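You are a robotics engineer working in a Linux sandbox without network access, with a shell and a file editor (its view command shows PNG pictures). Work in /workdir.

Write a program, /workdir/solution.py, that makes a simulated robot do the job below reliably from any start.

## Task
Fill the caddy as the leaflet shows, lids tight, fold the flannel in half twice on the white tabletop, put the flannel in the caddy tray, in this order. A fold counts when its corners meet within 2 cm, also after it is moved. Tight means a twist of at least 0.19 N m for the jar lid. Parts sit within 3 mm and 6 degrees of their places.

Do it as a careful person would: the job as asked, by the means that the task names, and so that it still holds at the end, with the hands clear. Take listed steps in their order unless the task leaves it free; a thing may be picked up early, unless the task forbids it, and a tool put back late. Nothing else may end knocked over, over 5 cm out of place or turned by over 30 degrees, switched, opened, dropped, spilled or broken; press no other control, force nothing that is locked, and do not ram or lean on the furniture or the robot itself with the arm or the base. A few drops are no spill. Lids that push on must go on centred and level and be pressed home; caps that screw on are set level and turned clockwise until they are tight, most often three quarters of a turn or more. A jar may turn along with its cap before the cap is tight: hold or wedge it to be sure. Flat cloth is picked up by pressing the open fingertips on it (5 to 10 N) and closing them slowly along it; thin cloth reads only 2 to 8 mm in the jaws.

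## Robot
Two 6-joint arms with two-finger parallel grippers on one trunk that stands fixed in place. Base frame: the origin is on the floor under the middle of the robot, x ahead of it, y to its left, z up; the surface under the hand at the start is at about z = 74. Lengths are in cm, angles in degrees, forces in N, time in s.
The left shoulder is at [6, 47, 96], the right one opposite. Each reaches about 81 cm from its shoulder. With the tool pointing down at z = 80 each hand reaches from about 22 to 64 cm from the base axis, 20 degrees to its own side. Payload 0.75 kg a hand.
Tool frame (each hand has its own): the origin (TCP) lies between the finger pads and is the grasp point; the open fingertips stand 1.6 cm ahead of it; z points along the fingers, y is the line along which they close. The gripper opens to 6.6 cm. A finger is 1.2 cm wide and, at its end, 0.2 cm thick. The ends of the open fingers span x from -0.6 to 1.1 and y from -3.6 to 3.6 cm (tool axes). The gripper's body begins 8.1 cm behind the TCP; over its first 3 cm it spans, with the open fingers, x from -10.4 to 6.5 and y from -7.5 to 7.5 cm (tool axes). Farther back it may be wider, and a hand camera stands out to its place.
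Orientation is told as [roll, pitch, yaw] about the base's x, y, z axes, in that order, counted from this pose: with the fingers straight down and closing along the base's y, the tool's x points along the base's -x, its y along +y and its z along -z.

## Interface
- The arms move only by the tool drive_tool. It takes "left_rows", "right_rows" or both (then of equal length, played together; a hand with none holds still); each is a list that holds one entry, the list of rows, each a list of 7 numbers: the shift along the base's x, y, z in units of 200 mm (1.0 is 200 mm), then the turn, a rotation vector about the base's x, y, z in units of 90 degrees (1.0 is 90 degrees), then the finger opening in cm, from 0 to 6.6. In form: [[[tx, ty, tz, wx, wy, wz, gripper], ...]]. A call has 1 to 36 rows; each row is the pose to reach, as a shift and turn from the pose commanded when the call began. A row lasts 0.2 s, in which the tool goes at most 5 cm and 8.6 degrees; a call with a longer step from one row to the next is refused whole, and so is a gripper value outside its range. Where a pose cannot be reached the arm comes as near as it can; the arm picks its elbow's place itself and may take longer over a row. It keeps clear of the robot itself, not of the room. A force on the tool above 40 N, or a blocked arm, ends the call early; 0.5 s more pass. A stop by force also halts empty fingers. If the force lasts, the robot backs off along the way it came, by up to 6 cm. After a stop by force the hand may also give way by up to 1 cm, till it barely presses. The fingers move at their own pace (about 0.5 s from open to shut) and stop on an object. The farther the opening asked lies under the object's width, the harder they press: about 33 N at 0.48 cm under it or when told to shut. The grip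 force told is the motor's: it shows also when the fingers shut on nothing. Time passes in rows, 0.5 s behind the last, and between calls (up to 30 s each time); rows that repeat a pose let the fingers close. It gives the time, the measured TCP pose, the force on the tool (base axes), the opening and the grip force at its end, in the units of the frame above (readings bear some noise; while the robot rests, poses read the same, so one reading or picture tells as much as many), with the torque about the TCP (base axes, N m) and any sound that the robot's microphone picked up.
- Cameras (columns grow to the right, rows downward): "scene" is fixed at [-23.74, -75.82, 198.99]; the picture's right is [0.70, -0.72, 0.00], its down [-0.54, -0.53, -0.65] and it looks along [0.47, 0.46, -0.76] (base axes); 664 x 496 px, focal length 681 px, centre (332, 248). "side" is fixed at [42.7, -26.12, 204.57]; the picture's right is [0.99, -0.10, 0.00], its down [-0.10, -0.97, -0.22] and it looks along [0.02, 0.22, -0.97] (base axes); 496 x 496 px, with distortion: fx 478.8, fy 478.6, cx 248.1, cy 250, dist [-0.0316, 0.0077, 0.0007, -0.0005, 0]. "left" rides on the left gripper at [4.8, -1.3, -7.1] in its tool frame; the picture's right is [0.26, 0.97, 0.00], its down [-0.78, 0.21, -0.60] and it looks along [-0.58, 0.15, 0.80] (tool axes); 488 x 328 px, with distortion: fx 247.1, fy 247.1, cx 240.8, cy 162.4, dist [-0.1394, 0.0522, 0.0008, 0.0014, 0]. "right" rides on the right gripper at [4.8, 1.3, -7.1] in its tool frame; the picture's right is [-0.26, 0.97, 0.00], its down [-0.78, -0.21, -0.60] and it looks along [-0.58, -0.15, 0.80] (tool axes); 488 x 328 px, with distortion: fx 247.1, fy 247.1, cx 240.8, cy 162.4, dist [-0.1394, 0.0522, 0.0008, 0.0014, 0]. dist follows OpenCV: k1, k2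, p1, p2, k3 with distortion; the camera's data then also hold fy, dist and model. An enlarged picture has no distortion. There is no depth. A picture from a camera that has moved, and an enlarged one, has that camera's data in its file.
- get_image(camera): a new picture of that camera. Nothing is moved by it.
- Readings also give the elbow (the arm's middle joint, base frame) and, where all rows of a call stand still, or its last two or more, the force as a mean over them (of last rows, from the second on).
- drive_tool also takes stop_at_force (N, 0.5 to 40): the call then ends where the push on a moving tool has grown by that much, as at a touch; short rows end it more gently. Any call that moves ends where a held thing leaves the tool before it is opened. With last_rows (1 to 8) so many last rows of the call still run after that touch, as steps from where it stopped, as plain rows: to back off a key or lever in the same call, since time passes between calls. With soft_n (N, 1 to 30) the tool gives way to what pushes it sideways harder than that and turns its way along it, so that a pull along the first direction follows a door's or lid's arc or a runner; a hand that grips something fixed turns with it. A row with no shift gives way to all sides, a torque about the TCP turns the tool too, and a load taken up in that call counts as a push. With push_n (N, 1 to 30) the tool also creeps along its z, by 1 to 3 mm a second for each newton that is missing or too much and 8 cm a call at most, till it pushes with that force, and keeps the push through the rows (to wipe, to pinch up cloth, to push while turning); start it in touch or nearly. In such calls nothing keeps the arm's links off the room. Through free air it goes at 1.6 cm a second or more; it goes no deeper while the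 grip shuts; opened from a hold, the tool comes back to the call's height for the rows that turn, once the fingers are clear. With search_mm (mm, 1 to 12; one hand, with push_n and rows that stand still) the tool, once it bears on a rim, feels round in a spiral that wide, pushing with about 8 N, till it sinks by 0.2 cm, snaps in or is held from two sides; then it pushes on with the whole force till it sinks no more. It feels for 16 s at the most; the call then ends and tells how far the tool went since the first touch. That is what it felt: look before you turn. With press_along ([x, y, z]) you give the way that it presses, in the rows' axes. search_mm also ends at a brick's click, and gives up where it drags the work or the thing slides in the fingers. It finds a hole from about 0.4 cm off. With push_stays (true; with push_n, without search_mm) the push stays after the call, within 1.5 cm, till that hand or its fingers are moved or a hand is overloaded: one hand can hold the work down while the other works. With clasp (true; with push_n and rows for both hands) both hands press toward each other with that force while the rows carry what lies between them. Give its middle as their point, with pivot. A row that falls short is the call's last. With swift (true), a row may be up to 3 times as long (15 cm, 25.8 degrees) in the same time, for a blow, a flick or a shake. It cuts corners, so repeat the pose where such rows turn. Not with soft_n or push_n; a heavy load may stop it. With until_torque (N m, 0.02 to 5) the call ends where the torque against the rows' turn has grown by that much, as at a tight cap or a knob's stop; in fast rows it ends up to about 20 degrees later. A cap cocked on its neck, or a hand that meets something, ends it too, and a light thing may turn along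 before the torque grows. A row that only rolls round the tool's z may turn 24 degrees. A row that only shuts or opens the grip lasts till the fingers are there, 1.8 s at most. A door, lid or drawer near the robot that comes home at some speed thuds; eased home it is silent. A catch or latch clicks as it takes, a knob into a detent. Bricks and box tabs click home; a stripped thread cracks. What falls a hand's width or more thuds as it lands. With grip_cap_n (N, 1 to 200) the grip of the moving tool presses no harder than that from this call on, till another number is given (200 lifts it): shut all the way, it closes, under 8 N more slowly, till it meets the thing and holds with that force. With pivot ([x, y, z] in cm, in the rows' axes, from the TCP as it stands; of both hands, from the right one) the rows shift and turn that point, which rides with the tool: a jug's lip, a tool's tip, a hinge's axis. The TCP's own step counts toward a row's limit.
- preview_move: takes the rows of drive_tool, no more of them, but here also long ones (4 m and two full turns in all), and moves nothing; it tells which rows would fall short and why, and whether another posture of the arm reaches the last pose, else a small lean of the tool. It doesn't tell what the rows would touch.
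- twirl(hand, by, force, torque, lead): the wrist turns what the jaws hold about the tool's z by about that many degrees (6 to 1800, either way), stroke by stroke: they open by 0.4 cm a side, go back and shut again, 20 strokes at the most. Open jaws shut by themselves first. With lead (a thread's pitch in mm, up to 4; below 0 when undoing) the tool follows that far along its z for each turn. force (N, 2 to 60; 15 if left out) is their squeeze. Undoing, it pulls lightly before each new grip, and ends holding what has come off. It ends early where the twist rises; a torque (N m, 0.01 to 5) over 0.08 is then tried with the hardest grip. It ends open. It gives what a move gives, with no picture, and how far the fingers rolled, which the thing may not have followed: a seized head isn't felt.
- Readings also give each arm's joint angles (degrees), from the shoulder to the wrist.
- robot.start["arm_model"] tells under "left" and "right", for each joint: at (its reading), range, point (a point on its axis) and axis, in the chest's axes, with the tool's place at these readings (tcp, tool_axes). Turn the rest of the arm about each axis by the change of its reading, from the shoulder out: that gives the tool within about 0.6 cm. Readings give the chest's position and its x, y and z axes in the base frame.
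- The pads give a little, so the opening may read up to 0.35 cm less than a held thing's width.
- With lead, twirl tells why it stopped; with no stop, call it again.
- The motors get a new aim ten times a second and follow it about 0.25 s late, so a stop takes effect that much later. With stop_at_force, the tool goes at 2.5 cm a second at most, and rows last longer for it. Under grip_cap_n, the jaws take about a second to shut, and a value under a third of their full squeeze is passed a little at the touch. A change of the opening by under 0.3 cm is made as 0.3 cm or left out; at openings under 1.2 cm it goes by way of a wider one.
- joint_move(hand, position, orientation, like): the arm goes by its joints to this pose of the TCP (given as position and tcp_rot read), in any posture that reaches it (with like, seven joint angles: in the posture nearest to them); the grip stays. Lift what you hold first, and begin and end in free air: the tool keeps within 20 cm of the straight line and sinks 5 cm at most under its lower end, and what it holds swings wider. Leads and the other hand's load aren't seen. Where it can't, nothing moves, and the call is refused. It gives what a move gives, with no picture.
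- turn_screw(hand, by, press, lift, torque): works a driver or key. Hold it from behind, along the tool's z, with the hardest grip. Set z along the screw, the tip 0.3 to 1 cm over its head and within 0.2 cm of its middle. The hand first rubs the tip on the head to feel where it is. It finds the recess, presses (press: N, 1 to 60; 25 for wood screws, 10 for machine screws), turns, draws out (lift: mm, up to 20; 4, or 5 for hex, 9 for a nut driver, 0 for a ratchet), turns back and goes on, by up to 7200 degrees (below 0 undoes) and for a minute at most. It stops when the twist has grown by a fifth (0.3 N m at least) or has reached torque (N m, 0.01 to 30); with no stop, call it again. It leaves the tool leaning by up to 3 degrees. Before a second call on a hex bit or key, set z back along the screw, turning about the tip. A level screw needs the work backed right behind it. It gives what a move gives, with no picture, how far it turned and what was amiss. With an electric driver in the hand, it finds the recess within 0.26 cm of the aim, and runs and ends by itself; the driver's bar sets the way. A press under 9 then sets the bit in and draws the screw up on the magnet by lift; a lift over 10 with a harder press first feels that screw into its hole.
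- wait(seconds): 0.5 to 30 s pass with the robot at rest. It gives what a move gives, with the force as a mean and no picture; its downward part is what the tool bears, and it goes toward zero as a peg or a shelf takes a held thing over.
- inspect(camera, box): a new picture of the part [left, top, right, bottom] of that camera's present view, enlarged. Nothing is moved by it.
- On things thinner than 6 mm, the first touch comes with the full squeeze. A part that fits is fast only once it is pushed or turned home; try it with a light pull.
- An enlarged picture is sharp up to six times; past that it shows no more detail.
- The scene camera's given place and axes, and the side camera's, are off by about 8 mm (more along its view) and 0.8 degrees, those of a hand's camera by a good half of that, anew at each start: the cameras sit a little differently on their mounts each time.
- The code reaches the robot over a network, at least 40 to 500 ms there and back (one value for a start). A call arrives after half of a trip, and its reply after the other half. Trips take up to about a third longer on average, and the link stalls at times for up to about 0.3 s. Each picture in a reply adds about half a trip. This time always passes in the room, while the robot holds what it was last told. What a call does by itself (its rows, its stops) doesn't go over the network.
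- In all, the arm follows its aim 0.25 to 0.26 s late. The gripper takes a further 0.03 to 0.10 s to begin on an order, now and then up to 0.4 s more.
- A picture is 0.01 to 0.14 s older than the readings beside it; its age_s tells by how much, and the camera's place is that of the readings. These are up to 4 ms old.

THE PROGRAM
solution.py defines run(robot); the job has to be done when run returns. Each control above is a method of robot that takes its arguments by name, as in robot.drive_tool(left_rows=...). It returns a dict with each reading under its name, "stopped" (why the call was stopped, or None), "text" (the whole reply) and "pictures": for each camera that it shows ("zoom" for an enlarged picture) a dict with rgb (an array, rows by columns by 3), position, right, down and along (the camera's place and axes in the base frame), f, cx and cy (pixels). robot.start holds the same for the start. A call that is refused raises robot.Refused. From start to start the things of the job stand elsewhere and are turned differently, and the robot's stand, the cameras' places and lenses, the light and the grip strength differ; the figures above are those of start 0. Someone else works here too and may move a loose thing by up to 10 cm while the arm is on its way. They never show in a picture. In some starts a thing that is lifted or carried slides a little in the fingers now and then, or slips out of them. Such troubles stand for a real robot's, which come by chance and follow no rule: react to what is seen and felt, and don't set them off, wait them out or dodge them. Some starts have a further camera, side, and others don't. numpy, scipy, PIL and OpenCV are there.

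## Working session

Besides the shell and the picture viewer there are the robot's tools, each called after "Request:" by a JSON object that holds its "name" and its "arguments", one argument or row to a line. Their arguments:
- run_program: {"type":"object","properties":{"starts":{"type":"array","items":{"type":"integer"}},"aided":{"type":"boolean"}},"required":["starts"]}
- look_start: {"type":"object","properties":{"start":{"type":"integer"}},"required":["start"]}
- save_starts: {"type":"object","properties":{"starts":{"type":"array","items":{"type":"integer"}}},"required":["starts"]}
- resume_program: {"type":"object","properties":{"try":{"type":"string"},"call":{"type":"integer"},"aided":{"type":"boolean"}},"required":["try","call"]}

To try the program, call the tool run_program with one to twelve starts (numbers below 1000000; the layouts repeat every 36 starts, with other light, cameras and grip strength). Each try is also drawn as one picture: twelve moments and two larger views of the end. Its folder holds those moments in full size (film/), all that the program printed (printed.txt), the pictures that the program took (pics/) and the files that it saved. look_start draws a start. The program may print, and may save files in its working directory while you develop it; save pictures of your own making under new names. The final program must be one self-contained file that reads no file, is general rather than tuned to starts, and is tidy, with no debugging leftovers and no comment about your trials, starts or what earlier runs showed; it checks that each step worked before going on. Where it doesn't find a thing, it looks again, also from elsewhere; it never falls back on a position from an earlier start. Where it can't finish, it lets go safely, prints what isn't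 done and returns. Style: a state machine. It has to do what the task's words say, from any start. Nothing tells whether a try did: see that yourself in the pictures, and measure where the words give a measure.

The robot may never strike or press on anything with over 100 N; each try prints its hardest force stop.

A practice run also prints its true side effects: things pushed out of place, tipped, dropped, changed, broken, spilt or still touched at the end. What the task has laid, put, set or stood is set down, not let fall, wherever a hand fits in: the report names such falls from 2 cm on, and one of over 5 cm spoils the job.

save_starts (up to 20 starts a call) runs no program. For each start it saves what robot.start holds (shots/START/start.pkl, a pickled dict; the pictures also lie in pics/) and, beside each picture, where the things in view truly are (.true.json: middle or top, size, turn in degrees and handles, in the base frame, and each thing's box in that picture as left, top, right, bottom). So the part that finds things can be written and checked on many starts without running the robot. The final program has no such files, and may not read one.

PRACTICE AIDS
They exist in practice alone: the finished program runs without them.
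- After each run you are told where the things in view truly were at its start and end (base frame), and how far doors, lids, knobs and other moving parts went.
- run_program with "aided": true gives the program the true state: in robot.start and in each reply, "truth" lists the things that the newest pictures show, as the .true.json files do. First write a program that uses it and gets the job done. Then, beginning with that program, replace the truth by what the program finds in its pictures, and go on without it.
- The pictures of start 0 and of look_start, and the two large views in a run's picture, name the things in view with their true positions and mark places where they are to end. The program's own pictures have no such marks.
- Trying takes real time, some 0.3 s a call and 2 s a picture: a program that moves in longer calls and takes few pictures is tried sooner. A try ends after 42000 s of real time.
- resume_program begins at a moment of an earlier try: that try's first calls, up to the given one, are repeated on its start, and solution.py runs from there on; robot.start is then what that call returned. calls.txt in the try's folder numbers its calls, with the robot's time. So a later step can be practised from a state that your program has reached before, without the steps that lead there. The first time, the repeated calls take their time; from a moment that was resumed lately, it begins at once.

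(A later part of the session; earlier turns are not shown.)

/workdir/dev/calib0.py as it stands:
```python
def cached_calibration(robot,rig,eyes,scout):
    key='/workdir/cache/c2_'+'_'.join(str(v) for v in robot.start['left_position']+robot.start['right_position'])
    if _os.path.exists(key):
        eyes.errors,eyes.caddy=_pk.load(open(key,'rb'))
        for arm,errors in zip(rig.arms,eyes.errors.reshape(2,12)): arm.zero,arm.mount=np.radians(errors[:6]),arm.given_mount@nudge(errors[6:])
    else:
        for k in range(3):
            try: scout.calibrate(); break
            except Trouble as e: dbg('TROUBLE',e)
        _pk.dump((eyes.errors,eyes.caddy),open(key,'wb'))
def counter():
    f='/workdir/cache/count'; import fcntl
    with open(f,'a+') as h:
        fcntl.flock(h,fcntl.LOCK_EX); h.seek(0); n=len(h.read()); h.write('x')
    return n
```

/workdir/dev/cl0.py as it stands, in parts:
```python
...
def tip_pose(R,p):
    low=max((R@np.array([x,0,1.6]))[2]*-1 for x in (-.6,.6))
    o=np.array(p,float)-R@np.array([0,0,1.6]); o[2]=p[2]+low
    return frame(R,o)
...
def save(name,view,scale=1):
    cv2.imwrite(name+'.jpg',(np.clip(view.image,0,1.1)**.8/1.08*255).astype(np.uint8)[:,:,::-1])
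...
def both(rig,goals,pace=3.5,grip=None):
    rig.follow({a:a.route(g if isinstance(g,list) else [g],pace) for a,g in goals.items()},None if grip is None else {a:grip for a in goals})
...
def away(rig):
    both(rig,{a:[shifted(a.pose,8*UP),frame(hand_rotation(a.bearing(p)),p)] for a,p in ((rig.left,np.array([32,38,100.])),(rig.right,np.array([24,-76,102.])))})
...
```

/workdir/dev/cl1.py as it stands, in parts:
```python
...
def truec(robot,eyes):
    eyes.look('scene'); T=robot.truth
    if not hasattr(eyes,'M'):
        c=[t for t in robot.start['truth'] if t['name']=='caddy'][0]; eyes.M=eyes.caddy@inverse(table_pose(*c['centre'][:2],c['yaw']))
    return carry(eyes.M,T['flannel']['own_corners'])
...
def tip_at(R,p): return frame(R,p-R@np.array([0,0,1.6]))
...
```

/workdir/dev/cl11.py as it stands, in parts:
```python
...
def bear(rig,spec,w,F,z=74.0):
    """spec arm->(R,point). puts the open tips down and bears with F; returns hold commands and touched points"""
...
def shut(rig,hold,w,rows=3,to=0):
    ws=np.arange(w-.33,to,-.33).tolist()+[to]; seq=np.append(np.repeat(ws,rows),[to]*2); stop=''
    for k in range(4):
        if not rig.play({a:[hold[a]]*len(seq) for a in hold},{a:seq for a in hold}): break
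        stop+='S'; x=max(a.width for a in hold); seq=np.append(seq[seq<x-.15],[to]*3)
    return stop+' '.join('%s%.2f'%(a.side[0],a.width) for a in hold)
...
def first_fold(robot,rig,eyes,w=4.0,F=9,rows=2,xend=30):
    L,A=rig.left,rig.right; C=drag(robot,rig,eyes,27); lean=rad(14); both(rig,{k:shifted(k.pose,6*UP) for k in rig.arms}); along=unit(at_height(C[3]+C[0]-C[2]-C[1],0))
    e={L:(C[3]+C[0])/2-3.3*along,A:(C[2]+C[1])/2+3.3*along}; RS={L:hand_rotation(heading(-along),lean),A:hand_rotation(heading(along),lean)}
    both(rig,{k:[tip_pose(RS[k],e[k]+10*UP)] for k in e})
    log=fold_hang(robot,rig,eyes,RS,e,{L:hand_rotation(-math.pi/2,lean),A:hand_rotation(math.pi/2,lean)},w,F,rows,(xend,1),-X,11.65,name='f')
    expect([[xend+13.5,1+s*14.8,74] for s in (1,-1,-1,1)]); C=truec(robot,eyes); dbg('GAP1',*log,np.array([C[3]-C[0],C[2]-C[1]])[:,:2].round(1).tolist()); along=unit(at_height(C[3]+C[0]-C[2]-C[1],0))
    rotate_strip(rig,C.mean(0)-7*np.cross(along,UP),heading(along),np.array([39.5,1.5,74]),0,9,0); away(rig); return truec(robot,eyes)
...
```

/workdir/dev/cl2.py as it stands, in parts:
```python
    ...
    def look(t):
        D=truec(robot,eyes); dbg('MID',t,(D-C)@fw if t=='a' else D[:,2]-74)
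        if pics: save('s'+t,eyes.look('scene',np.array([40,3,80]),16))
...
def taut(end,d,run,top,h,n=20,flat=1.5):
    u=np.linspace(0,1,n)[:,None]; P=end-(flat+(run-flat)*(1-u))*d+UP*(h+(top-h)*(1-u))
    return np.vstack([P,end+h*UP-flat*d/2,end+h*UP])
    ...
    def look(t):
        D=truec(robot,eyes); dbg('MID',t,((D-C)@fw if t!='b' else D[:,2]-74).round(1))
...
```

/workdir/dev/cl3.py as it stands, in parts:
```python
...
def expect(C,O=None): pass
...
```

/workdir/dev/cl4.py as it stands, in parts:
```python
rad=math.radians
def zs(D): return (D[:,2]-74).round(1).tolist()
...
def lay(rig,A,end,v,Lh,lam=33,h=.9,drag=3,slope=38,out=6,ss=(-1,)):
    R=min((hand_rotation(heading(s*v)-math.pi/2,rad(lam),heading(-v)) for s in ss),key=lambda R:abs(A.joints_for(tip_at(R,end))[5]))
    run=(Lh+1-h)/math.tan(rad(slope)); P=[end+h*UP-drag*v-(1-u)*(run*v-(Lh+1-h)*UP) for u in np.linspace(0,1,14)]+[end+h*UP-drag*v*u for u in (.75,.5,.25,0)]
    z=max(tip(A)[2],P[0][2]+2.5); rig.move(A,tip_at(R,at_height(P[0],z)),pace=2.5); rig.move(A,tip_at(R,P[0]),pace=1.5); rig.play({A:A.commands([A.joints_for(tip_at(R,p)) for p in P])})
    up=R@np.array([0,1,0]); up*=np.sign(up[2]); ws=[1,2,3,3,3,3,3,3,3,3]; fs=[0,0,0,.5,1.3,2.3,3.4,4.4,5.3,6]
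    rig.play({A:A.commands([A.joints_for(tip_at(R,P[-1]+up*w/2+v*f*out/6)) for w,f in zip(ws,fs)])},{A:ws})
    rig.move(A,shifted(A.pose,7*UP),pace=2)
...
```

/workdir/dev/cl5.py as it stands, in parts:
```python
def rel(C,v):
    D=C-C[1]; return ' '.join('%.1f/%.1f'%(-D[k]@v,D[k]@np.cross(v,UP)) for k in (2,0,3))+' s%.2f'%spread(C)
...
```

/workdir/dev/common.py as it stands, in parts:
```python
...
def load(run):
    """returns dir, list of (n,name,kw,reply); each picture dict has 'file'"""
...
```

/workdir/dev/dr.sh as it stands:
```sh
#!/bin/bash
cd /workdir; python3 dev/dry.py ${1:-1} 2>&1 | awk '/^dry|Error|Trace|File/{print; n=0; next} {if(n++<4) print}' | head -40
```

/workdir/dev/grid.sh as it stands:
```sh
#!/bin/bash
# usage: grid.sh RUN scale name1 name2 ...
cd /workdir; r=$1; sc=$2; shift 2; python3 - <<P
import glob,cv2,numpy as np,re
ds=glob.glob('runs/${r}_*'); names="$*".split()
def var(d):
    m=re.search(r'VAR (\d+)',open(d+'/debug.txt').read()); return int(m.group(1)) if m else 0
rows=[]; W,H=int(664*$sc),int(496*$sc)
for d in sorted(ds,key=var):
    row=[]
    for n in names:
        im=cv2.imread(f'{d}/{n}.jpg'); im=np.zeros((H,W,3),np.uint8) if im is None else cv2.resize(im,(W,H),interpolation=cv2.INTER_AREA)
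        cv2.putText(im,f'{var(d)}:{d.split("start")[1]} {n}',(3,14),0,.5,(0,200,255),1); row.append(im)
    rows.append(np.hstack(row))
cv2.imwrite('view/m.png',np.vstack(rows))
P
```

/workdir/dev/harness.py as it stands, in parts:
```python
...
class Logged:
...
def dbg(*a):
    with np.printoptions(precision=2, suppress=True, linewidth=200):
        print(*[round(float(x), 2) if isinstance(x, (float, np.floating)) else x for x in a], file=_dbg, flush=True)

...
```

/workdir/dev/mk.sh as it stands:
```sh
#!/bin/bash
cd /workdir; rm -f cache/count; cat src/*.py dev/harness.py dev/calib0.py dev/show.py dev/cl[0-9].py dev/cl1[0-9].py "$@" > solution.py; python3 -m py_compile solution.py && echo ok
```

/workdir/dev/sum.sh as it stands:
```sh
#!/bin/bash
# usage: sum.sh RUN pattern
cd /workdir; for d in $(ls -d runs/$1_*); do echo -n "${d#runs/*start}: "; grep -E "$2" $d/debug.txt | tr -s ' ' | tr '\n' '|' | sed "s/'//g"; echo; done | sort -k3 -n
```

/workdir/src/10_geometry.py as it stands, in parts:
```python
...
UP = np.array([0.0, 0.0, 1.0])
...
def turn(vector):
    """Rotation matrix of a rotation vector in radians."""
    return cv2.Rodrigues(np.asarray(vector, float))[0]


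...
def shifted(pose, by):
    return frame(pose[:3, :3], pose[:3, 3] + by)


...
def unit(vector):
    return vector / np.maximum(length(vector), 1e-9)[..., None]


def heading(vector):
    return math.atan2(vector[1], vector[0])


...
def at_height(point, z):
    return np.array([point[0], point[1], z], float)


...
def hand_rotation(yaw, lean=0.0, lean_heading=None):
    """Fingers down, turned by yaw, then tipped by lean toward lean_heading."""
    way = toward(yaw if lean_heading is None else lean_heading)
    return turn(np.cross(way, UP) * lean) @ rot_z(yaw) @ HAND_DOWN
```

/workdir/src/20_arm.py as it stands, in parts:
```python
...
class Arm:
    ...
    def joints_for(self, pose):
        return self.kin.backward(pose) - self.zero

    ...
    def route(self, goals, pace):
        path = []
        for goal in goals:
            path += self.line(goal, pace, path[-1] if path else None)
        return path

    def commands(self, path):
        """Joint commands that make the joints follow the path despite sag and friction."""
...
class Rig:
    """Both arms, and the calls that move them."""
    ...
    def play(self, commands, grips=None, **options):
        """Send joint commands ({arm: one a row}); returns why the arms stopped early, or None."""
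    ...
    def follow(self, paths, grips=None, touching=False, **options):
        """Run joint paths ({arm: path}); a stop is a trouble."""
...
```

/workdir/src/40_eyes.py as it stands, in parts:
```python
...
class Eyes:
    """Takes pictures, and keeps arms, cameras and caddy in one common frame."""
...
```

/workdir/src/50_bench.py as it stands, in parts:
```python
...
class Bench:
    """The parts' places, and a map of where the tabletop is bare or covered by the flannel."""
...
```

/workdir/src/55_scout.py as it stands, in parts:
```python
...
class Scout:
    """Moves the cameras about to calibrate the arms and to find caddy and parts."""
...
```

Request:
{"name": "run_program", "arguments": {
  "starts": [33,105,141,177,213,249],
  "aided": true
}}

```text
start 33: the program ran to its end; ended at 185 s after 74 calls; force stops 0; side effects: none; picture: runs/058_start33/film.png
truly, at the start (base frame, cm): caddy middle [46.9, -31.0, 75.5], turned 70.0 degrees; soaking jar middle [32.6, 28.0, 76.8], turned -9.0 degrees; ring sieve middle [32.9, 40.0, 76.3], turned 20.0 degrees; silver wash bottle middle [48.6, 54.4, 78.5], turned 135.0 degrees; eye loupe middle [44.2, 34.2, 76.2], turned -122.0 degrees; ring brush middle [26.3, 32.2, 78.5], turned -59.0 degrees; jar lid middle [54.0, 41.6, 74.7], turned 42.0 degrees; bottle cap middle [50.0, 23.3, 75.0], turned -127.0 degrees; flannel middle [47.0, 6.3, 74.2], its own corners [[30.8, 19.1, 74.1], [33.7, -9.3, 74.3], [63.2, -6.6, 74.1], [60.5, 21.9, 74.1]], 97% lying open; white tabletop top [56.2, 7.5, 74.0], turned -90.0 degrees; caddy tray top [42.6, -29.5, 74.8], turned 70.0 degrees
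truly, at the end (base frame, cm): caddy middle [46.9, -31.0, 75.5], turned 70.0 degrees; soaking jar middle [32.6, 28.0, 76.8], turned -9.0 degrees; ring sieve middle [32.9, 40.0, 76.3], turned 20.0 degrees; silver wash bottle middle [48.6, 54.4, 78.5], turned 135.0 degrees; eye loupe middle [44.2, 34.2, 76.2], turned -122.0 degrees; ring brush middle [26.3, 32.2, 78.5], turned -59.0 degrees; jar lid middle [54.0, 41.6, 74.7], turned 42.0 degrees; bottle cap middle [50.0, 23.3, 75.0], turned -127.0 degrees; flannel middle [39.1, -3.0, 75.4], its own corners [[45.2, -10.8, 74.1], [45.4, -8.5, 75.0], [45.8, -8.3, 74.1], [46.3, -10.1, 74.4]], 21% lying open; white tabletop top [56.2, 7.5, 74.0], turned -90.0 degrees; caddy tray top [42.6, -29.5, 74.8], turned 70.0 degrees

start 105: the program ran to its end; ended at 213 s after 78 calls; force stops 0; side effects: none; picture: runs/058_start105/film.png
truly, at the start (base frame, cm): caddy middle [46.9, -31.1, 75.5], turned 70.0 degrees; soaking jar middle [32.6, 27.9, 76.8], turned -9.0 degrees; ring sieve middle [32.9, 40.0, 76.3], turned 20.0 degrees; silver wash bottle middle [48.6, 54.3, 78.5], turned 135.0 degrees; eye loupe middle [44.2, 34.2, 76.2], turned -122.0 degrees; ring brush middle [26.3, 32.2, 78.5], turned -59.0 degrees; jar lid middle [54.0, 41.6, 74.7], turned 42.0 degrees; bottle cap middle [50.0, 23.3, 75.0], turned -127.0 degrees; flannel middle [47.0, 6.3, 74.2], its own corners [[30.8, 19.1, 74.1], [33.6, -9.3, 74.3], [63.2, -6.6, 74.1], [60.5, 21.9, 74.1]], 97% lying open; white tabletop top [56.2, 7.5, 74.0], turned -90.0 degrees; caddy tray top [42.6, -29.5, 74.8], turned 70.0 degrees
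truly, at the end (base frame, cm): caddy middle [46.9, -31.1, 75.5], turned 70.0 degrees; soaking jar middle [32.6, 27.9, 76.8], turned -9.0 degrees; ring sieve middle [32.9, 40.0, 76.3], turned 20.0 degrees; silver wash bottle middle [48.6, 54.3, 78.5], turned 135.0 degrees; eye loupe middle [44.2, 34.2, 76.2], turned -122.0 degrees; ring brush middle [26.3, 32.2, 78.5], turned -59.0 degrees; jar lid middle [54.0, 41.6, 74.7], turned 42.0 degrees; bottle cap middle [50.0, 23.3, 75.0], turned -127.0 degrees; flannel middle [38.1, -4.0, 75.1], its own corners [[44.8, -11.6, 74.1], [46.1, -6.8, 74.4], [43.5, -4.8, 74.1], [44.6, -12.0, 74.1]], 22% lying open; white tabletop top [56.2, 7.5, 74.0], turned -90.0 degrees; caddy tray top [42.6, -29.5, 74.8], turned 70.0 degrees

start 141: the program ran to its end; ended at 204 s after 76 calls; force stops 0; side effects: none; picture: runs/058_start141/film.png
truly, at the start (base frame, cm): caddy middle [46.9, -31.1, 75.5], turned 70.0 degrees; soaking jar middle [32.6, 27.9, 76.8], turned -9.0 degrees; ring sieve middle [32.9, 40.0, 76.3], turned 20.0 degrees; silver wash bottle middle [48.6, 54.3, 78.5], turned 135.0 degrees; eye loupe middle [44.2, 34.2, 76.2], turned -122.0 degrees; ring brush middle [26.3, 32.2, 78.5], turned -59.0 degrees; jar lid middle [54.0, 41.6, 74.7], turned 42.0 degrees; bottle cap middle [50.0, 23.3, 75.0], turned -127.0 degrees; flannel middle [47.0, 6.3, 74.2], its own corners [[30.8, 19.1, 74.1], [33.6, -9.3, 74.3], [63.2, -6.6, 74.1], [60.5, 21.9, 74.1]], 97% lying open; white tabletop top [56.2, 7.5, 74.0], turned -90.0 degrees; caddy tray top [42.6, -29.5, 74.8], turned 70.0 degrees
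truly, at the end (base frame, cm): caddy middle [46.9, -31.1, 75.5], turned 70.0 degrees; soaking jar middle [32.6, 27.9, 76.8], turned -9.0 degrees; ring sieve middle [32.9, 40.0, 76.3], turned 20.0 degrees; silver wash bottle middle [48.6, 54.3, 78.5], turned 135.0 degrees; eye loupe middle [44.2, 34.2, 76.2], turned -122.0 degrees; ring brush middle [26.3, 32.2, 78.5], turned -59.0 degrees; jar lid middle [54.0, 41.6, 74.7], turned 42.0 degrees; bottle cap middle [50.0, 23.3, 75.0], turned -127.0 degrees; flannel middle [40.7, -5.4, 75.3], its own corners [[48.5, -2.9, 76.3], [45.5, -6.6, 74.1], [48.3, -5.8, 74.1], [47.6, -10.0, 74.2]], 24% lying open; white tabletop top [56.2, 7.5, 74.0], turned -90.0 degrees; caddy tray top [42.6, -29.5, 74.8], turned 70.0 degrees

start 177: the program ran to its end; ended at 178 s after 76 calls; force stops 0; side effects: none; picture: runs/058_start177/film.png
truly, at the start (base frame, cm): caddy middle [46.9, -31.1, 75.5], turned 70.0 degrees; soaking jar middle [32.6, 27.9, 76.8], turned -9.0 degrees; ring sieve middle [32.9, 40.0, 76.3], turned 20.0 degrees; silver wash bottle middle [48.6, 54.3, 78.5], turned 135.0 degrees; eye loupe middle [44.2, 34.2, 76.2], turned -122.0 degrees; ring brush middle [26.3, 32.2, 78.5], turned -59.0 degrees; jar lid middle [54.0, 41.6, 74.7], turned 42.0 degrees; bottle cap middle [50.0, 23.3, 75.0], turned -127.0 degrees; flannel middle [47.0, 6.3, 74.2], its own corners [[30.8, 19.1, 74.1], [33.6, -9.3, 74.3], [63.2, -6.6, 74.1], [60.5, 21.9, 74.1]], 97% lying open; white tabletop top [56.2, 7.5, 74.0], turned -90.0 degrees; caddy tray top [42.6, -29.5, 74.8], turned 70.0 degrees
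truly, at the end (base frame, cm): caddy middle [46.9, -31.1, 75.5], turned 70.0 degrees; soaking jar middle [32.6, 27.9, 76.8], turned -9.0 degrees; ring sieve middle [32.9, 40.0, 76.3], turned 20.0 degrees; silver wash bottle middle [48.6, 54.3, 78.5], turned 135.0 degrees; eye loupe middle [44.2, 34.2, 76.2], turned -122.0 degrees; ring brush middle [26.3, 32.2, 78.5], turned -59.0 degrees; jar lid middle [54.0, 41.6, 74.7], turned 42.0 degrees; bottle cap middle [50.0, 23.3, 75.0], turned -127.0 degrees; flannel middle [39.6, -2.6, 75.1], its own corners [[43.6, -9.9, 74.1], [42.8, -7.2, 74.5], [46.5, -7.7, 74.2], [43.8, -9.8, 74.1]], 23% lying open; white tabletop top [56.2, 7.5, 74.0], turned -90.0 degrees; caddy tray top [42.6, -29.5, 74.8], turned 70.0 degrees

start 213: the program ran to its end; ended at 184 s after 78 calls; force stops 0; side effects: none; picture: runs/058_start213/film.png
truly, at the start (base frame, cm): caddy middle [46.9, -31.0, 75.5], turned 70.0 degrees; soaking jar middle [32.6, 28.0, 76.8], turned -9.0 degrees; ring sieve middle [32.9, 40.0, 76.3], turned 20.0 degrees; silver wash bottle middle [48.6, 54.4, 78.5], turned 135.0 degrees; eye loupe middle [44.2, 34.2, 76.2], turned -122.0 degrees; ring brush middle [26.3, 32.2, 78.5], turned -59.0 degrees; jar lid middle [54.0, 41.6, 74.7], turned 42.0 degrees; bottle cap middle [50.0, 23.3, 75.0], turned -127.0 degrees; flannel middle [47.0, 6.3, 74.2], its own corners [[30.8, 19.1, 74.1], [33.7, -9.3, 74.3], [63.2, -6.6, 74.1], [60.5, 21.9, 74.1]], 97% lying open; white tabletop top [56.2, 7.5, 74.0], turned -90.0 degrees; caddy tray top [42.6, -29.5, 74.8], turned 70.0 degrees
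truly, at the end (base frame, cm): caddy middle [46.9, -31.0, 75.5], turned 70.0 degrees; soaking jar middle [32.6, 28.0, 76.8], turned -9.0 degrees; ring sieve middle [32.9, 40.0, 76.3], turned 20.0 degrees; silver wash bottle middle [48.6, 54.4, 78.5], turned 135.0 degrees; eye loupe middle [44.2, 34.2, 76.2], turned -122.0 degrees; ring brush middle [26.3, 32.2, 78.5], turned -59.0 degrees; jar lid middle [54.0, 41.6, 74.7], turned 42.0 degrees; bottle cap middle [50.0, 23.3, 75.0], turned -127.0 degrees; flannel middle [39.2, -2.6, 75.6], its own corners [[42.9, -9.6, 74.2], [42.6, -7.5, 74.1], [42.5, -9.6, 74.2], [43.3, -9.2, 74.1]], 19% lying open; white tabletop top [56.2, 7.5, 74.0], turned -90.0 degrees; caddy tray top [42.6, -29.5, 74.8], turned 70.0 degrees

start 249: the program ran to its end; ended at 186 s after 77 calls; force stops 0; side effects: none; picture: runs/058_start249/film.png
truly, at the start (base frame, cm): caddy middle [46.9, -31.0, 75.5], turned 70.0 degrees; soaking jar middle [32.6, 28.0, 76.8], turned -9.0 degrees; ring sieve middle [32.9, 40.0, 76.3], turned 20.0 degrees; silver wash bottle middle [48.6, 54.4, 78.5], turned 135.0 degrees; eye loupe middle [44.2, 34.2, 76.2], turned -122.0 degrees; ring brush middle [26.3, 32.2, 78.5], turned -59.0 degrees; jar lid middle [54.0, 41.6, 74.7], turned 42.0 degrees; bottle cap middle [50.0, 23.3, 75.0], turned -127.0 degrees; flannel middle [47.0, 6.3, 74.2], its own corners [[30.8, 19.1, 74.1], [33.7, -9.3, 74.3], [63.2, -6.6, 74.1], [60.5, 21.9, 74.1]], 97% lying open; white tabletop top [56.2, 7.5, 74.0], turned -90.0 degrees; caddy tray top [42.6, -29.5, 74.8], turned 70.0 degrees
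truly, at the end (base frame, cm): caddy middle [46.9, -31.0, 75.5], turned 70.0 degrees; soaking jar middle [32.6, 28.0, 76.8], turned -9.0 degrees; ring sieve middle [32.9, 40.0, 76.3], turned 20.0 degrees; silver wash bottle middle [48.6, 54.4, 78.5], turned 135.0 degrees; eye loupe middle [44.2, 34.2, 76.2], turned -122.0 degrees; ring brush middle [26.3, 32.2, 78.5], turned -59.0 degrees; jar lid middle [54.0, 41.6, 74.7], turned 42.0 degrees; bottle cap middle [50.0, 23.3, 75.0], turned -127.0 degrees; flannel middle [37.1, -3.8, 75.3], its own corners [[45.3, -6.9, 74.1], [42.5, -5.9, 74.4], [41.8, -8.9, 74.5], [43.4, -11.2, 74.1]], 21% lying open; white tabletop top [56.2, 7.5, 74.0], turned -90.0 degrees; caddy tray top [42.6, -29.5, 74.8], turned 70.0 degrees
```

```bash
cd /workdir && dev/sum.sh 058 'VAR|GAP1|FOLD2|CARRY|STOP|CRASH'; dev/grid.sh 058 0.4 t4 c1 c2 c4
```

```text
249: VAR 0 {w: 6.6} {}|GAP1 z-0.10/0.06 l0.19 r0.23 [-3.7 2.3 1.9 -1.5] [-11.5 -13.3 -13.4 -13.6] [[0.9, -0.8], [-1.2, -0.8]]|FOLD2 z-0.33/-0.20 Sl0.32 r0.86 [ 2.3 1.8 -1.7 -2.2] [-13.3 -13.6 -13.9 -11.9] END -2.6/-1.3 1.1/1.2 -1.7/-2.7 s4.80|CARRY z-0.01 Sr0.62 [-0.2 0.1 0.4 -0.5] grip -2.3/-1.7 0.8/1.5 -1.1/-2.4 s4.47 [-6.3 -6.7 -7.1 -5.3] [-3.6 -3.8 -2.8 -4.6] down -0.3/-3.8 1.5/1.9 1.4/-4.0 s5.98 END -0.7/-3.0 2.8/-1.0 0.9/-5.3 s5.38 z [0.1 0.4 0.5 0.1] 0.21|
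141: VAR 1 {w: 4.6} {a: 4.5, b: 5.5}|GAP1 z0.15/0.06 l0.22 r0.22 [-3.7 2.2 1.9 -1.4] [-11.5 -13.4 -13.5 -13.7] [[0.8, -1.0], [-1.4, -0.9]]|FOLD2 z-0.05/-0.17 Sl0.35 r0.20 [ 2. 1.5 -1.5 -1.1] [-13.3 -17.3 -17.3 -13.3] END 1.0/-8.9 6.6/2.8 3.0/-6.4 s12.97|CARRY z-0.06 Sr0.68 [-2.5 2. 5.3 -1.2] grip 5.5/-5.4 3.3/3.9 6.2/-2.3 s9.88 [-4.6 -3.4 0.1 -0.2] [-6.7 -3.4 -4.6 -6.9] down 2.5/1.1 0.0/3.9 1.9/-1.9 s6.28 END 2.8/0.8 3.0/3.7 2.1/-3.4 s7.46 z [2.3 0.1 0.1 0.2] 0.24|
105: VAR 2 {w: 6.6} {a: 4.6, b: 4.6, ang: 45}|GAP1 z0.16/-0.01 l0.20 r0.20 [-1.5 2. 1.9 -1.7] [-13.7 -13.5 -13.5 -13.6] [[0.9, -0.0], [0.5, -0.0]]|FOLD2 z-0.04/-0.21 l0.34 r0.39 [ 3.3 2.1 -3. -3. ] [-11.5 -13.3 -12. -12. ] END -2.5/-2.8 -1.0/-4.1 -0.6/-4.4 s4.44|CARRY z-0.04 SSSSr0.73 [-1. 0.2 -0.5 3.2] grip -1.3/-1.9 -0.3/-3.7 -3.6/-3.2 s6.46 [-4.2 -1.8 1.1 3.7] [-4.1 -4.9 -5.2 -0.8] down -2.0/3.6 0.2/-3.6 -4.3/-3.6 s8.80 END -2.6/2.0 -1.3/-4.8 -1.5/-5.2 s7.28 z [0.1 0.4 0.1 0.1] 0.22|
213: VAR 3 {w: 4.6} {}|GAP1 z0.27/-0.03 Sl0.19 r0.19 [-1.5 1.9 2.3 -1.2] [-13.6 -13.5 -13.4 -13.6] [[0.5, 0.1], [0.8, 0.1]]|FOLD2 z0.10/-0.24 Sl0.36 r0.26 [ 1.9 1.9 -1.5 -1.5] [-11.8 -12.1 -11.9 -12. ] END -1.7/-2.2 0.1/-3.1 0.5/-3.2 s3.24|CARRY z-0.02 SSSSr2.02 [ 0.6 1.5 -0. 0.1] grip -0.8/-3.2 1.6/-2.9 1.9/-2.2 s3.31 [-4. -5.3 -5.6 -5.7] [-1.4 -1.8 -1.5 -2.3] down 0.5/-1.9 0.7/-2.1 1.1/-1.6 s2.22 END -0.1/-2.1 0.3/-2.1 0.7/-1.7 s2.12 z [0.2 0.1 0.2 0.1] 0.19|
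177: VAR 4 {w: 6.6} {a: 4.5, b: 5.5}|GAP1 z0.09/-0.03 Sl0.19 r0.21 [-1.4 2.4 2. -1.7] [-13.5 -13.4 -13.4 -13.5] [[0.7, -0.2], [0.4, -0.1]]|FOLD2 z-0.11/-0.26 Sl0.38 r0.34 [ 3.6 3.6 -2.5 -2.4] [-11.2 -11.8 -11.3 -11.2] END -1.2/-1.2 0.9/-0.8 1.1/-1.0 s2.31|CARRY z-0.04 SSSSr1.30 [1.6 1.7 2.4 2.3] grip -1.1/-0.6 0.2/-0.6 0.5/-0.4 s1.72 [-11.6 -2.9 -2.4 -2.2] [-3.9 -1.6 -2.4 -3.2] down 3.6/-0.3 0.4/-1.9 1.5/-1.1 s3.62 END 3.7/-0.5 0.8/-2.7 1.0/-2.6 s3.75 z [0.1 0.5 0.2 0.1] 0.23|
33: VAR 5 {w: 4.6} {a: 4.6, b: 4.6, ang: 45}|GAP1 z0.10/0.03 l0.20 r0.20 [-1.5 2.1 1.8 -1.8] [-13.6 -13.5 -13.4 -13.4] [[0.5, 0.1], [0.7, 0.1]]|FOLD2 z-0.07/-0.19 Sl0.35 r0.38 [ 2.4 2.2 -1.4 -1.3] [-11.6 -12.2 -12.2 -12.4] END -1.5/-2.0 0.1/-2.3 0.4/-2.3 s2.50|CARRY z0.08 SSr0.55 [-0.9 -0.1 -0.3 -0.4] grip -0.7/-1.9 0.3/-2.7 0.7/-1.1 s2.72 [-1.4 0.9 0.2 1. ] [-4.9 -4.5 -4.4 -4.4] down 0.2/-0.5 -0.2/-2.5 0.2/-1.7 s3.14 END 0.4/0.2 -0.2/-2.3 0.9/-1.6 s2.57 z [0.1 1. 0.1 0.4] 0.21|
```

View /workdir/view/m.png

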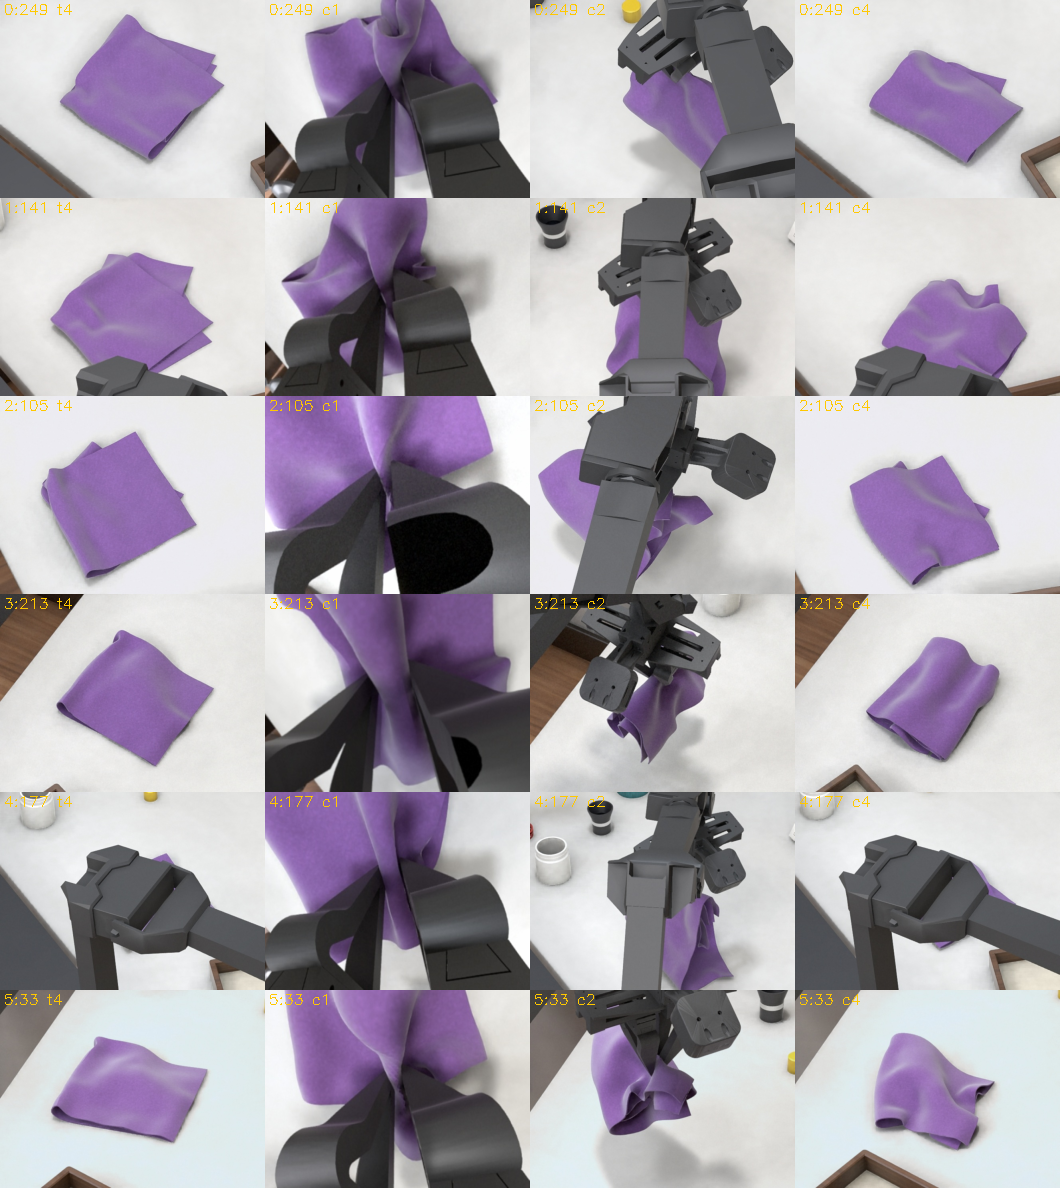

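```bash
cd /workdir && python3 - <<'P'
import cv2,numpy as np
rows=[np.hstack([cv2.resize(cv2.imread(f'runs/058_start{s}/{n}.jpg'),(560,418),interpolation=cv2.INTER_AREA) for n in ('t3','t4')]) for s in (33,213,105)]
cv2.imwrite('view/m.png',np.vstack(rows))
P
python3 - <<'P'
import pickle,numpy as np
for s in (33,213,105,177):
    f=open(f'/workdir/runs/058_start{s}/log.pkl','rb'); last=None; print(s)
    while True:
        try: n,name,kw,d=pickle.load(f)
        except EOFError: break
        for t in d.get('truth') or []:
            if t['name']=='flannel':
                c=np.array(t['own_corners']).round(1)
                if n>24 and n<56 and (last is None or abs(c-last).max()>.2): print(' ',n,*(x.tolist() for x in c[[2,1,0,3]]))
                last=c
P
```

```text
33
  28 [25.0, -6.6, 74.2] [25.0, -5.9, 74.1] [54.6, -4.9, 74.1] [54.8, -5.5, 74.3]
  39 [25.6, -6.9, 74.2] [25.4, -6.2, 74.1] [54.7, -5.0, 74.1] [54.8, -5.6, 74.3]
  41 [27.2, -7.0, 74.2] [27.0, -6.3, 74.1] [53.2, -5.0, 74.1] [53.3, -5.6, 74.3]
  44 [35.8, -6.5, 79.6] [36.9, -5.8, 79.0] [38.7, -5.6, 79.0] [41.0, -5.9, 78.8]
  45 [35.7, -6.5, 79.6] [36.9, -5.8, 79.0] [38.5, -5.6, 79.0] [40.7, -5.8, 78.8]
  46 [35.8, -6.5, 79.6] [36.9, -5.7, 79.0] [38.0, -5.6, 79.1] [39.8, -5.8, 78.9]
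  47 [46.5, -6.7, 79.1] [47.5, -5.8, 78.6] [48.8, -5.8, 78.7] [51.1, -6.1, 78.5]
  48 [43.3, -6.1, 74.1] [44.8, -4.1, 74.1] [44.9, -6.4, 74.1] [45.1, -6.4, 74.2]
213
  29 [24.9, -7.0, 74.2] [24.8, -6.2, 74.1] [54.6, -4.9, 74.1] [54.7, -5.4, 74.3]
  39 [25.3, -6.8, 74.2] [25.1, -6.0, 74.1] [54.7, -5.0, 74.1] [54.8, -5.6, 74.3]
  41 [27.0, -7.1, 74.2] [26.9, -6.4, 74.1] [53.1, -5.0, 74.1] [53.2, -5.5, 74.3]
  42 [26.8, -6.9, 74.2] [26.6, -6.2, 74.1] [53.1, -5.2, 74.1] [53.1, -5.7, 74.3]
  44 [37.3, -7.3, 79.4] [37.8, -6.4, 79.1] [40.6, -6.5, 79.2] [41.7, -6.6, 79.2]
  45 [37.4, -7.3, 79.4] [37.9, -6.4, 79.1] [39.9, -6.6, 79.3] [41.1, -6.6, 79.2]
  46 [37.2, -7.3, 79.5] [37.8, -6.4, 79.1] [40.4, -6.5, 79.3] [41.7, -6.6, 79.3]
  47 [47.3, -7.0, 79.2] [47.8, -6.1, 78.8] [50.2, -6.4, 79.0] [51.5, -6.5, 78.9]
  48 [42.7, -5.9, 74.1] [44.3, -3.8, 74.1] [44.6, -6.8, 74.1] [45.0, -6.8, 74.2]
  49 [42.7, -6.0, 74.1] [44.4, -3.8, 74.1] [44.5, -6.9, 74.1] [44.9, -7.0, 74.2]
105
  28 [24.6, -6.6, 74.3] [24.6, -6.1, 74.1] [54.4, -4.8, 74.1] [54.3, -5.7, 74.2]
  39 [24.8, -6.5, 74.3] [24.8, -6.0, 74.1] [54.4, -4.9, 74.1] [54.3, -5.8, 74.2]
  41 [26.8, -6.3, 74.3] [26.8, -5.8, 74.1] [52.4, -4.9, 74.1] [52.3, -5.8, 74.2]
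  42 [27.8, -5.6, 74.2] [26.5, -4.3, 74.1] [51.4, -5.0, 74.1] [51.3, -5.9, 74.1]
  44 [36.1, -5.5, 77.9] [36.7, -3.3, 76.1] [38.9, -4.8, 77.5] [40.3, -5.1, 77.4]
  45 [36.1, -5.5, 77.9] [36.9, -3.3, 76.1] [39.4, -4.8, 77.4] [40.1, -5.1, 77.4]
  46 [36.3, -5.5, 77.8] [36.9, -3.3, 76.1] [39.2, -4.8, 77.5] [39.7, -5.1, 77.4]
  47 [45.5, -5.5, 77.6] [46.2, -3.4, 75.8] [48.3, -4.9, 77.2] [49.1, -5.2, 77.1]
  48 [42.3, -4.2, 74.1] [44.9, -1.5, 74.3] [43.8, -5.6, 74.1] [44.2, -5.9, 74.2]
177
  28 [24.7, -6.4, 74.3] [24.8, -6.1, 74.1] [54.6, -4.9, 74.1] [54.4, -5.6, 74.2]
  38 [25.0, -6.5, 74.3] [25.1, -6.2, 74.1] [54.6, -4.9, 74.1] [54.5, -5.6, 74.1]
  40 [27.2, -6.6, 74.3] [27.3, -6.2, 74.1] [52.7, -5.0, 74.1] [52.6, -5.6, 74.2]
  41 [28.0, -6.4, 74.3] [28.1, -6.1, 74.1] [51.9, -4.9, 74.1] [51.8, -5.4, 74.1]
  42 [28.3, -6.6, 74.3] [28.4, -6.3, 74.1] [52.1, -4.7, 74.1] [52.0, -5.1, 74.2]
  44 [40.2, -6.0, 79.0] [40.4, -5.0, 78.4] [41.6, -5.6, 78.9] [42.1, -4.3, 79.0]
  45 [40.2, -6.0, 79.0] [40.5, -5.0, 78.4] [41.5, -5.6, 78.9] [41.6, -4.1, 79.0]
  46 [39.5, -6.2, 79.1] [39.8, -5.2, 78.4] [42.1, -5.6, 79.0] [42.2, -4.3, 79.1]
  47 [49.1, -6.7, 78.9] [49.6, -5.7, 78.2] [51.2, -6.2, 78.8] [51.4, -4.5, 78.8]
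  48 [42.1, -6.6, 74.1] [43.3, -5.5, 74.1] [44.1, -6.3, 74.1] [44.2, -6.4, 74.2]
```

View /workdir/view/m.png

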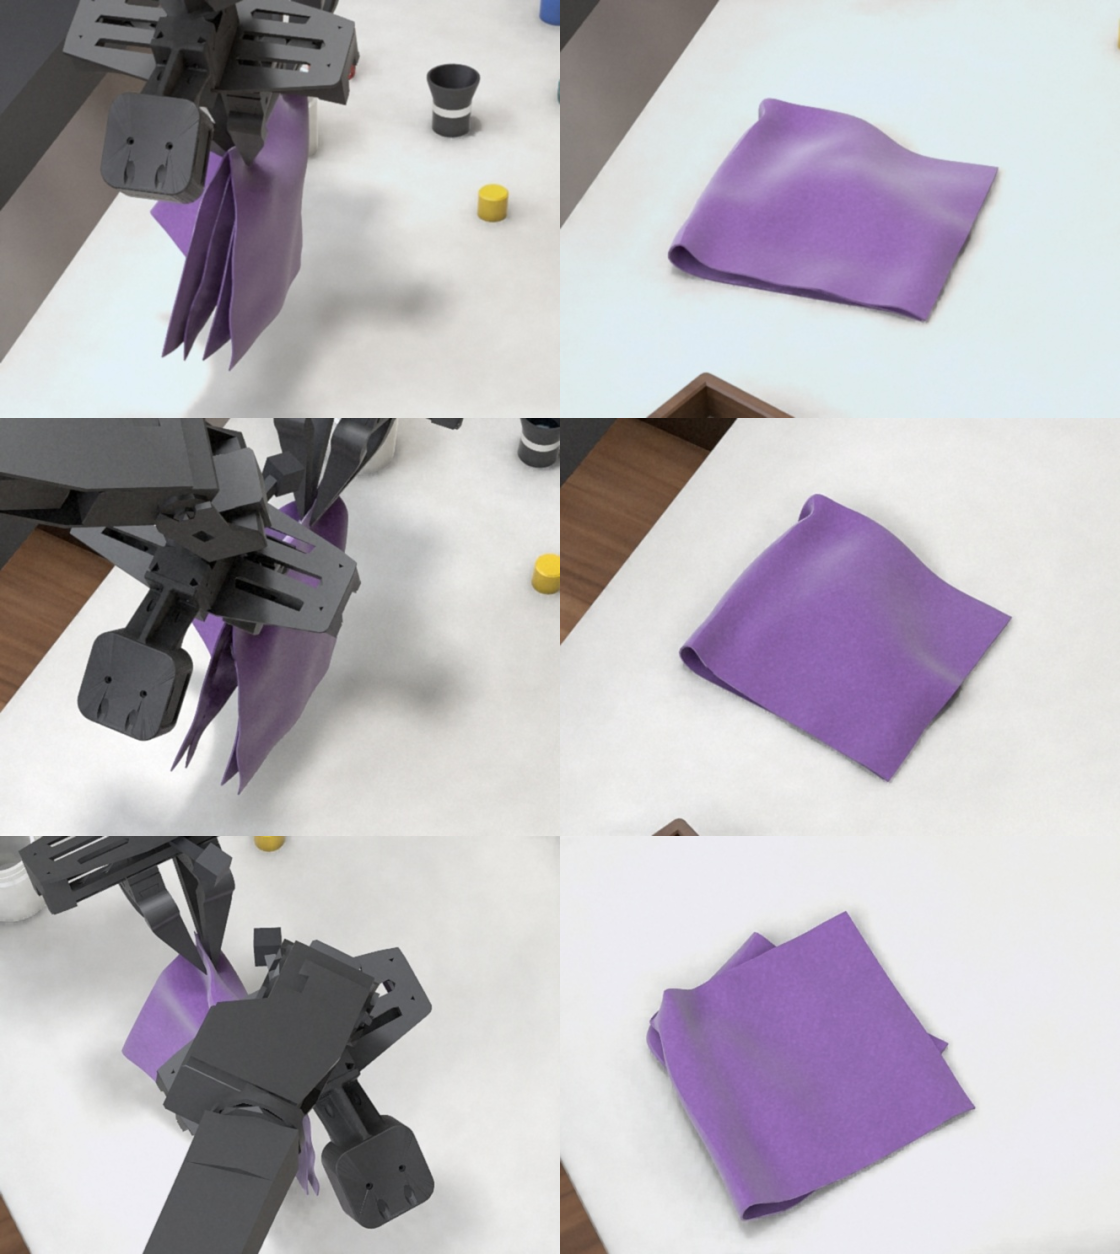

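```bash
cd /workdir
cat > dev/cl12.py <<'E'
def lay_two(rig,RS2,zs,end,d,half,hang,lam0=40,lam1=10,extra=5.2,h=.8,n=22):
    L,A=rig.left,rig.right; paths={}
    for k,s in ((L,1),(A,-1)):
        P=taut(np.array([end[0],end[1]+s*half,zs[k]+.15]),d,hang+extra,hang+1.2,h,n); us=np.linspace(0,1,len(P))
        paths[k]=[tip_at(turn(np.cross(-d,UP)*rad(np.interp(u,[.45,1],[lam0,lam1])))@RS2[k],p+.2*UP) for p,u in zip(P,us)]
    rig.follow({k:k.route([shifted(paths[k][0],3*UP)],1.5) for k in paths}); rig.follow({k:k.route([paths[k][0]],1.5)+[k.joints_for(p) for p in paths[k]] for k in paths}); return paths
def let_go(rig,paths,d):
    ws=[1,2,3,4,5,6,6]; rig.play({k:k.commands([k.joints_for(shifted(paths[k][-1],x*(.1*UP+.35*d))) for x in ws]) for k in paths},{k:ws for k in paths})
    both(rig,{k:shifted(k.pose,7*UP+1.5*d+(Y if k is rig.left else -Y)) for k in paths},1.5)
def second_fold2(robot,rig,eyes,C,lays,w=5.2,F=11,rows=3,sl=11.8,sr=3.0,lean=22,xend=34,bias=0):
    L,A=rig.left,rig.right; fw=unit(at_height(C[3]+C[0]-C[2]-C[1],0)); lf=np.cross(UP,fw); m=C.mean(0)+bias*fw
    RS={L:hand_rotation(heading(lf),rad(lean),heading(-lf)),A:hand_rotation(heading(-lf),rad(lean),heading(lf))}; e={L:m+sl*lf,A:m+sr*lf}
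    both(rig,{k:tip_pose(RS[k],e[k]+12*UP+(3*lf if k is L else -3*lf)) for k in e})
    hold,a=bear(rig,{k:(RS[k],e[k]) for k in e},w,F); log=[shut(rig,hold,w,rows)]; log.append(((truec(robot,eyes)-C)@fw)[[2,1,0,3]].round(1))
    hang=14.85-w/2+.3; RS2={k:hand_rotation(s*math.pi/2,rad(lean),-s*math.pi/2) for k,s in ((L,1),(A,-1))}
    for i,kw in enumerate(lays):
        both(rig,{k:tip_pose(RS[k],a[k]+(hang+3.5)*UP) for k in e},1.5); D=truec(robot,eyes); log.append('\n  hang z%s y%s'%((D-D[1])[[2,0,3],2].round(1),(D-D[1])[[2,0,3],1].round(1)))
        paths=lay_two(rig,RS2,{k:a[k][2] for k in a},(xend,1.5),-X,(sl-sr)/2+.05,hang,**kw); log.append('%s '%list(kw.values())+rel(truec(robot,eyes),-X))
    let_go(rig,paths,-X); away(rig)
    c=np.array([xend+12,-6,74]); expect([c]*4,[c,c-14.8*X,c+14.8*(Y-X),c+14.8*Y]); G=truec(robot,eyes); save('t4',eyes.look('scene',c+7*(Y-X),12)); dbg('FOLD2',*log,'END',rel(G,-X)); return G
E
cat > dev/exp43.py <<'E'
VS=[dict(sl=11.8),dict(sl=13.2,sr=2.5)]; LS=[dict(lam0=45,extra=5),dict(lam0=30,extra=8),dict(lam0=45,extra=8)]
def main(robot):
    robot=Logged(robot); n=counter(); rig=Rig(robot); eyes=Eyes(rig); bench=Bench(eyes); cached_calibration(robot,rig,eyes,Scout(rig,eyes,bench)); dbg('VAR',n,VS[n%2])
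    C=first_fold(robot,rig,eyes); G=second_fold2(robot,rig,eyes,C,LS[n%3:]+LS[:n%3],**VS[n%2])
E
dev/mk.sh dev/exp43.py && dev/dr.sh 2; python3 - <<'P'
import pickle,numpy as np
for s in (249,141):
    f=open(f'/workdir/runs/058_start{s}/log.pkl','rb'); last=None; print(s)
    while True:
        try: n,name,kw,d=pickle.load(f)
        except EOFError: break
        for t in d.get('truth') or []:
            if t['name']=='flannel':
                c=np.array(t['own_corners']).round(1)
                if n<21 and (last is None or abs(c-last).max()>.2): print(' ',n,*(x.tolist() for x in c[[2,1,0,3]]),d.get('right_grip_width'))
                last=c
P
```

```text
ok
REACH left [50.3  6.8 88.8] [ -46.   31.   93.   56.   15. -177.]
REACH left [50.3  6.9 87.8] [-46.  32.  94.  60.  14. 179.]
REACH left [50.3  6.9 87.8] [-46.  32.  94.  60.  14. 179.]
REACH left [38.   6.4 77.8] [-54.  34. 107.  48.   9. 175.]
dry 0 done
REACH left [51.5  7.4 88.2] [-45.  32.  93.  63.  12. 177.]
REACH left [38.1  7.6 77.4] [-53.  33. 108.  47.   8. 177.]
REACH right [51.6 -4.4 88.2] [ 47.  35.  87. -56.  16. 177.]
REACH right [50.7 -4.4 87.6] [  48.   35.   89.  -62.   15. -176.]
Traceback (most recent call last):
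  File "/workdir/dev/dry.py", line 35, in <module>
    S.main(m); print('dry',n,'done')
    ~~~~~~^^^
  File "/workdir/solution.py", line 2616, in main
    C=first_fold(robot,rig,eyes); G=second_fold2(robot,rig,eyes,C,LS[n%3:]+LS[:n%3],**VS[n%2])
                                    ~~~~~~~~~~~~^^^^^^^^^^^^^^^^^^^^^^^^^^^^^^^^^^^^^^^^^^^^^^
  File "/workdir/solution.py", line 2610, in second_fold2
    paths=lay_two(rig,RS2,{k:a[k][2] for k in a},(xend,1.5),-X,(sl-sr)/2+.05,hang,**kw); log.append('%s '%list(kw.values())+rel(truec(robot,eyes),-X))
  File "/workdir/solution.py", line 2598, in lay_two
    rig.follow({k:k.route([shifted(paths[k][0],3*UP)],1.5) for k in paths}); rig.follow({k:k.route([paths[k][0]],1.5)+[k.joints_for(p) for p in paths[k]] for k in paths}); return paths
                                                                             ~~~~~~~~~~^^^^^^^^^^^^^^^^^^^^^^^^^^^^^^^^^^^^^^^^^^^^^^^^^^^^^^^^^^^^^^^^^^^^^^^^^^^^^^^^^^^
  File "/workdir/solution.py", line 349, in follow
    stop = self.play({arm: arm.commands(path) for arm, path in paths.items()}, grips, **options)
  File "/workdir/solution.py", line 302, in play
    reply = self.call("drive_tool", **{arm.side + "_rows": [rows[arm][:count]] for arm in arms},
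  File "/workdir/solution.py", line 283, in call
    reply = getattr(self.robot, name)(**arguments)
  File "/workdir/dev/mock.py", line 30, in drive_tool
    self.P[a.side]=P; self.g[a.side]=r[6]
                   ^
UnboundLocalError: cannot access local variable 'P' where it is not associated with a value
249
  0 [63.2, -6.6, 74.1] [33.7, -9.3, 74.3] [30.8, 19.1, 74.1] [60.5, 21.9, 74.1] 6.6
  4 [57.1, -13.5, 74.1] [27.3, -13.9, 74.3] [26.9, 14.8, 74.1] [56.7, 16.4, 74.1] 2.01
  5 [57.1, -13.5, 74.1] [27.3, -13.7, 74.2] [27.0, 15.5, 74.1] [56.7, 16.4, 74.1] 2.01
  14 [57.0, -13.5, 74.1] [27.6, -13.8, 74.3] [27.2, 15.6, 74.1] [56.7, 16.4, 74.1] 4.04
  16 [53.4, -14.3, 74.1] [29.6, -14.0, 74.3] [28.9, 15.7, 74.1] [55.2, 15.5, 74.1] 0.23
  18 [44.2, -14.3, 79.3] [42.0, -13.2, 77.4] [40.9, 16.0, 77.4] [41.5, 15.2, 77.2] 0.22
  19 [43.2, -14.4, 79.3] [41.3, -13.2, 77.5] [40.6, 16.0, 77.4] [41.4, 15.2, 77.2] None
  20 [43.7, -14.4, 79.3] [41.0, -13.2, 77.5] [40.5, 16.0, 77.5] [41.2, 15.2, 77.3] None
141
  0 [63.2, -6.6, 74.1] [33.6, -9.3, 74.3] [30.8, 19.1, 74.1] [60.5, 21.9, 74.1] 6.6
  4 [57.0, -13.7, 74.1] [27.3, -13.7, 74.3] [27.3, 14.8, 74.1] [56.9, 16.3, 74.1] 2.0
  5 [56.9, -13.7, 74.1] [27.2, -13.6, 74.3] [27.2, 15.6, 74.1] [56.9, 16.2, 74.1] 2.02
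  14 [56.9, -13.7, 74.1] [27.3, -13.6, 74.3] [27.7, 15.9, 74.1] [57.0, 16.1, 74.1] 4.05
  16 [53.2, -14.5, 74.1] [29.4, -13.9, 74.3] [29.1, 15.9, 74.1] [55.5, 15.3, 74.1] 0.22
  18 [42.8, -14.5, 79.3] [42.1, -13.6, 77.4] [41.0, 16.0, 77.3] [41.6, 15.2, 77.1] 0.22
  19 [42.7, -14.5, 79.3] [42.0, -13.6, 77.4] [40.3, 15.9, 77.3] [41.0, 15.1, 77.1] None
  20 [42.9, -14.5, 79.3] [42.1, -13.6, 77.4] [40.5, 15.9, 77.3] [41.2, 15.1, 77.1] None
```

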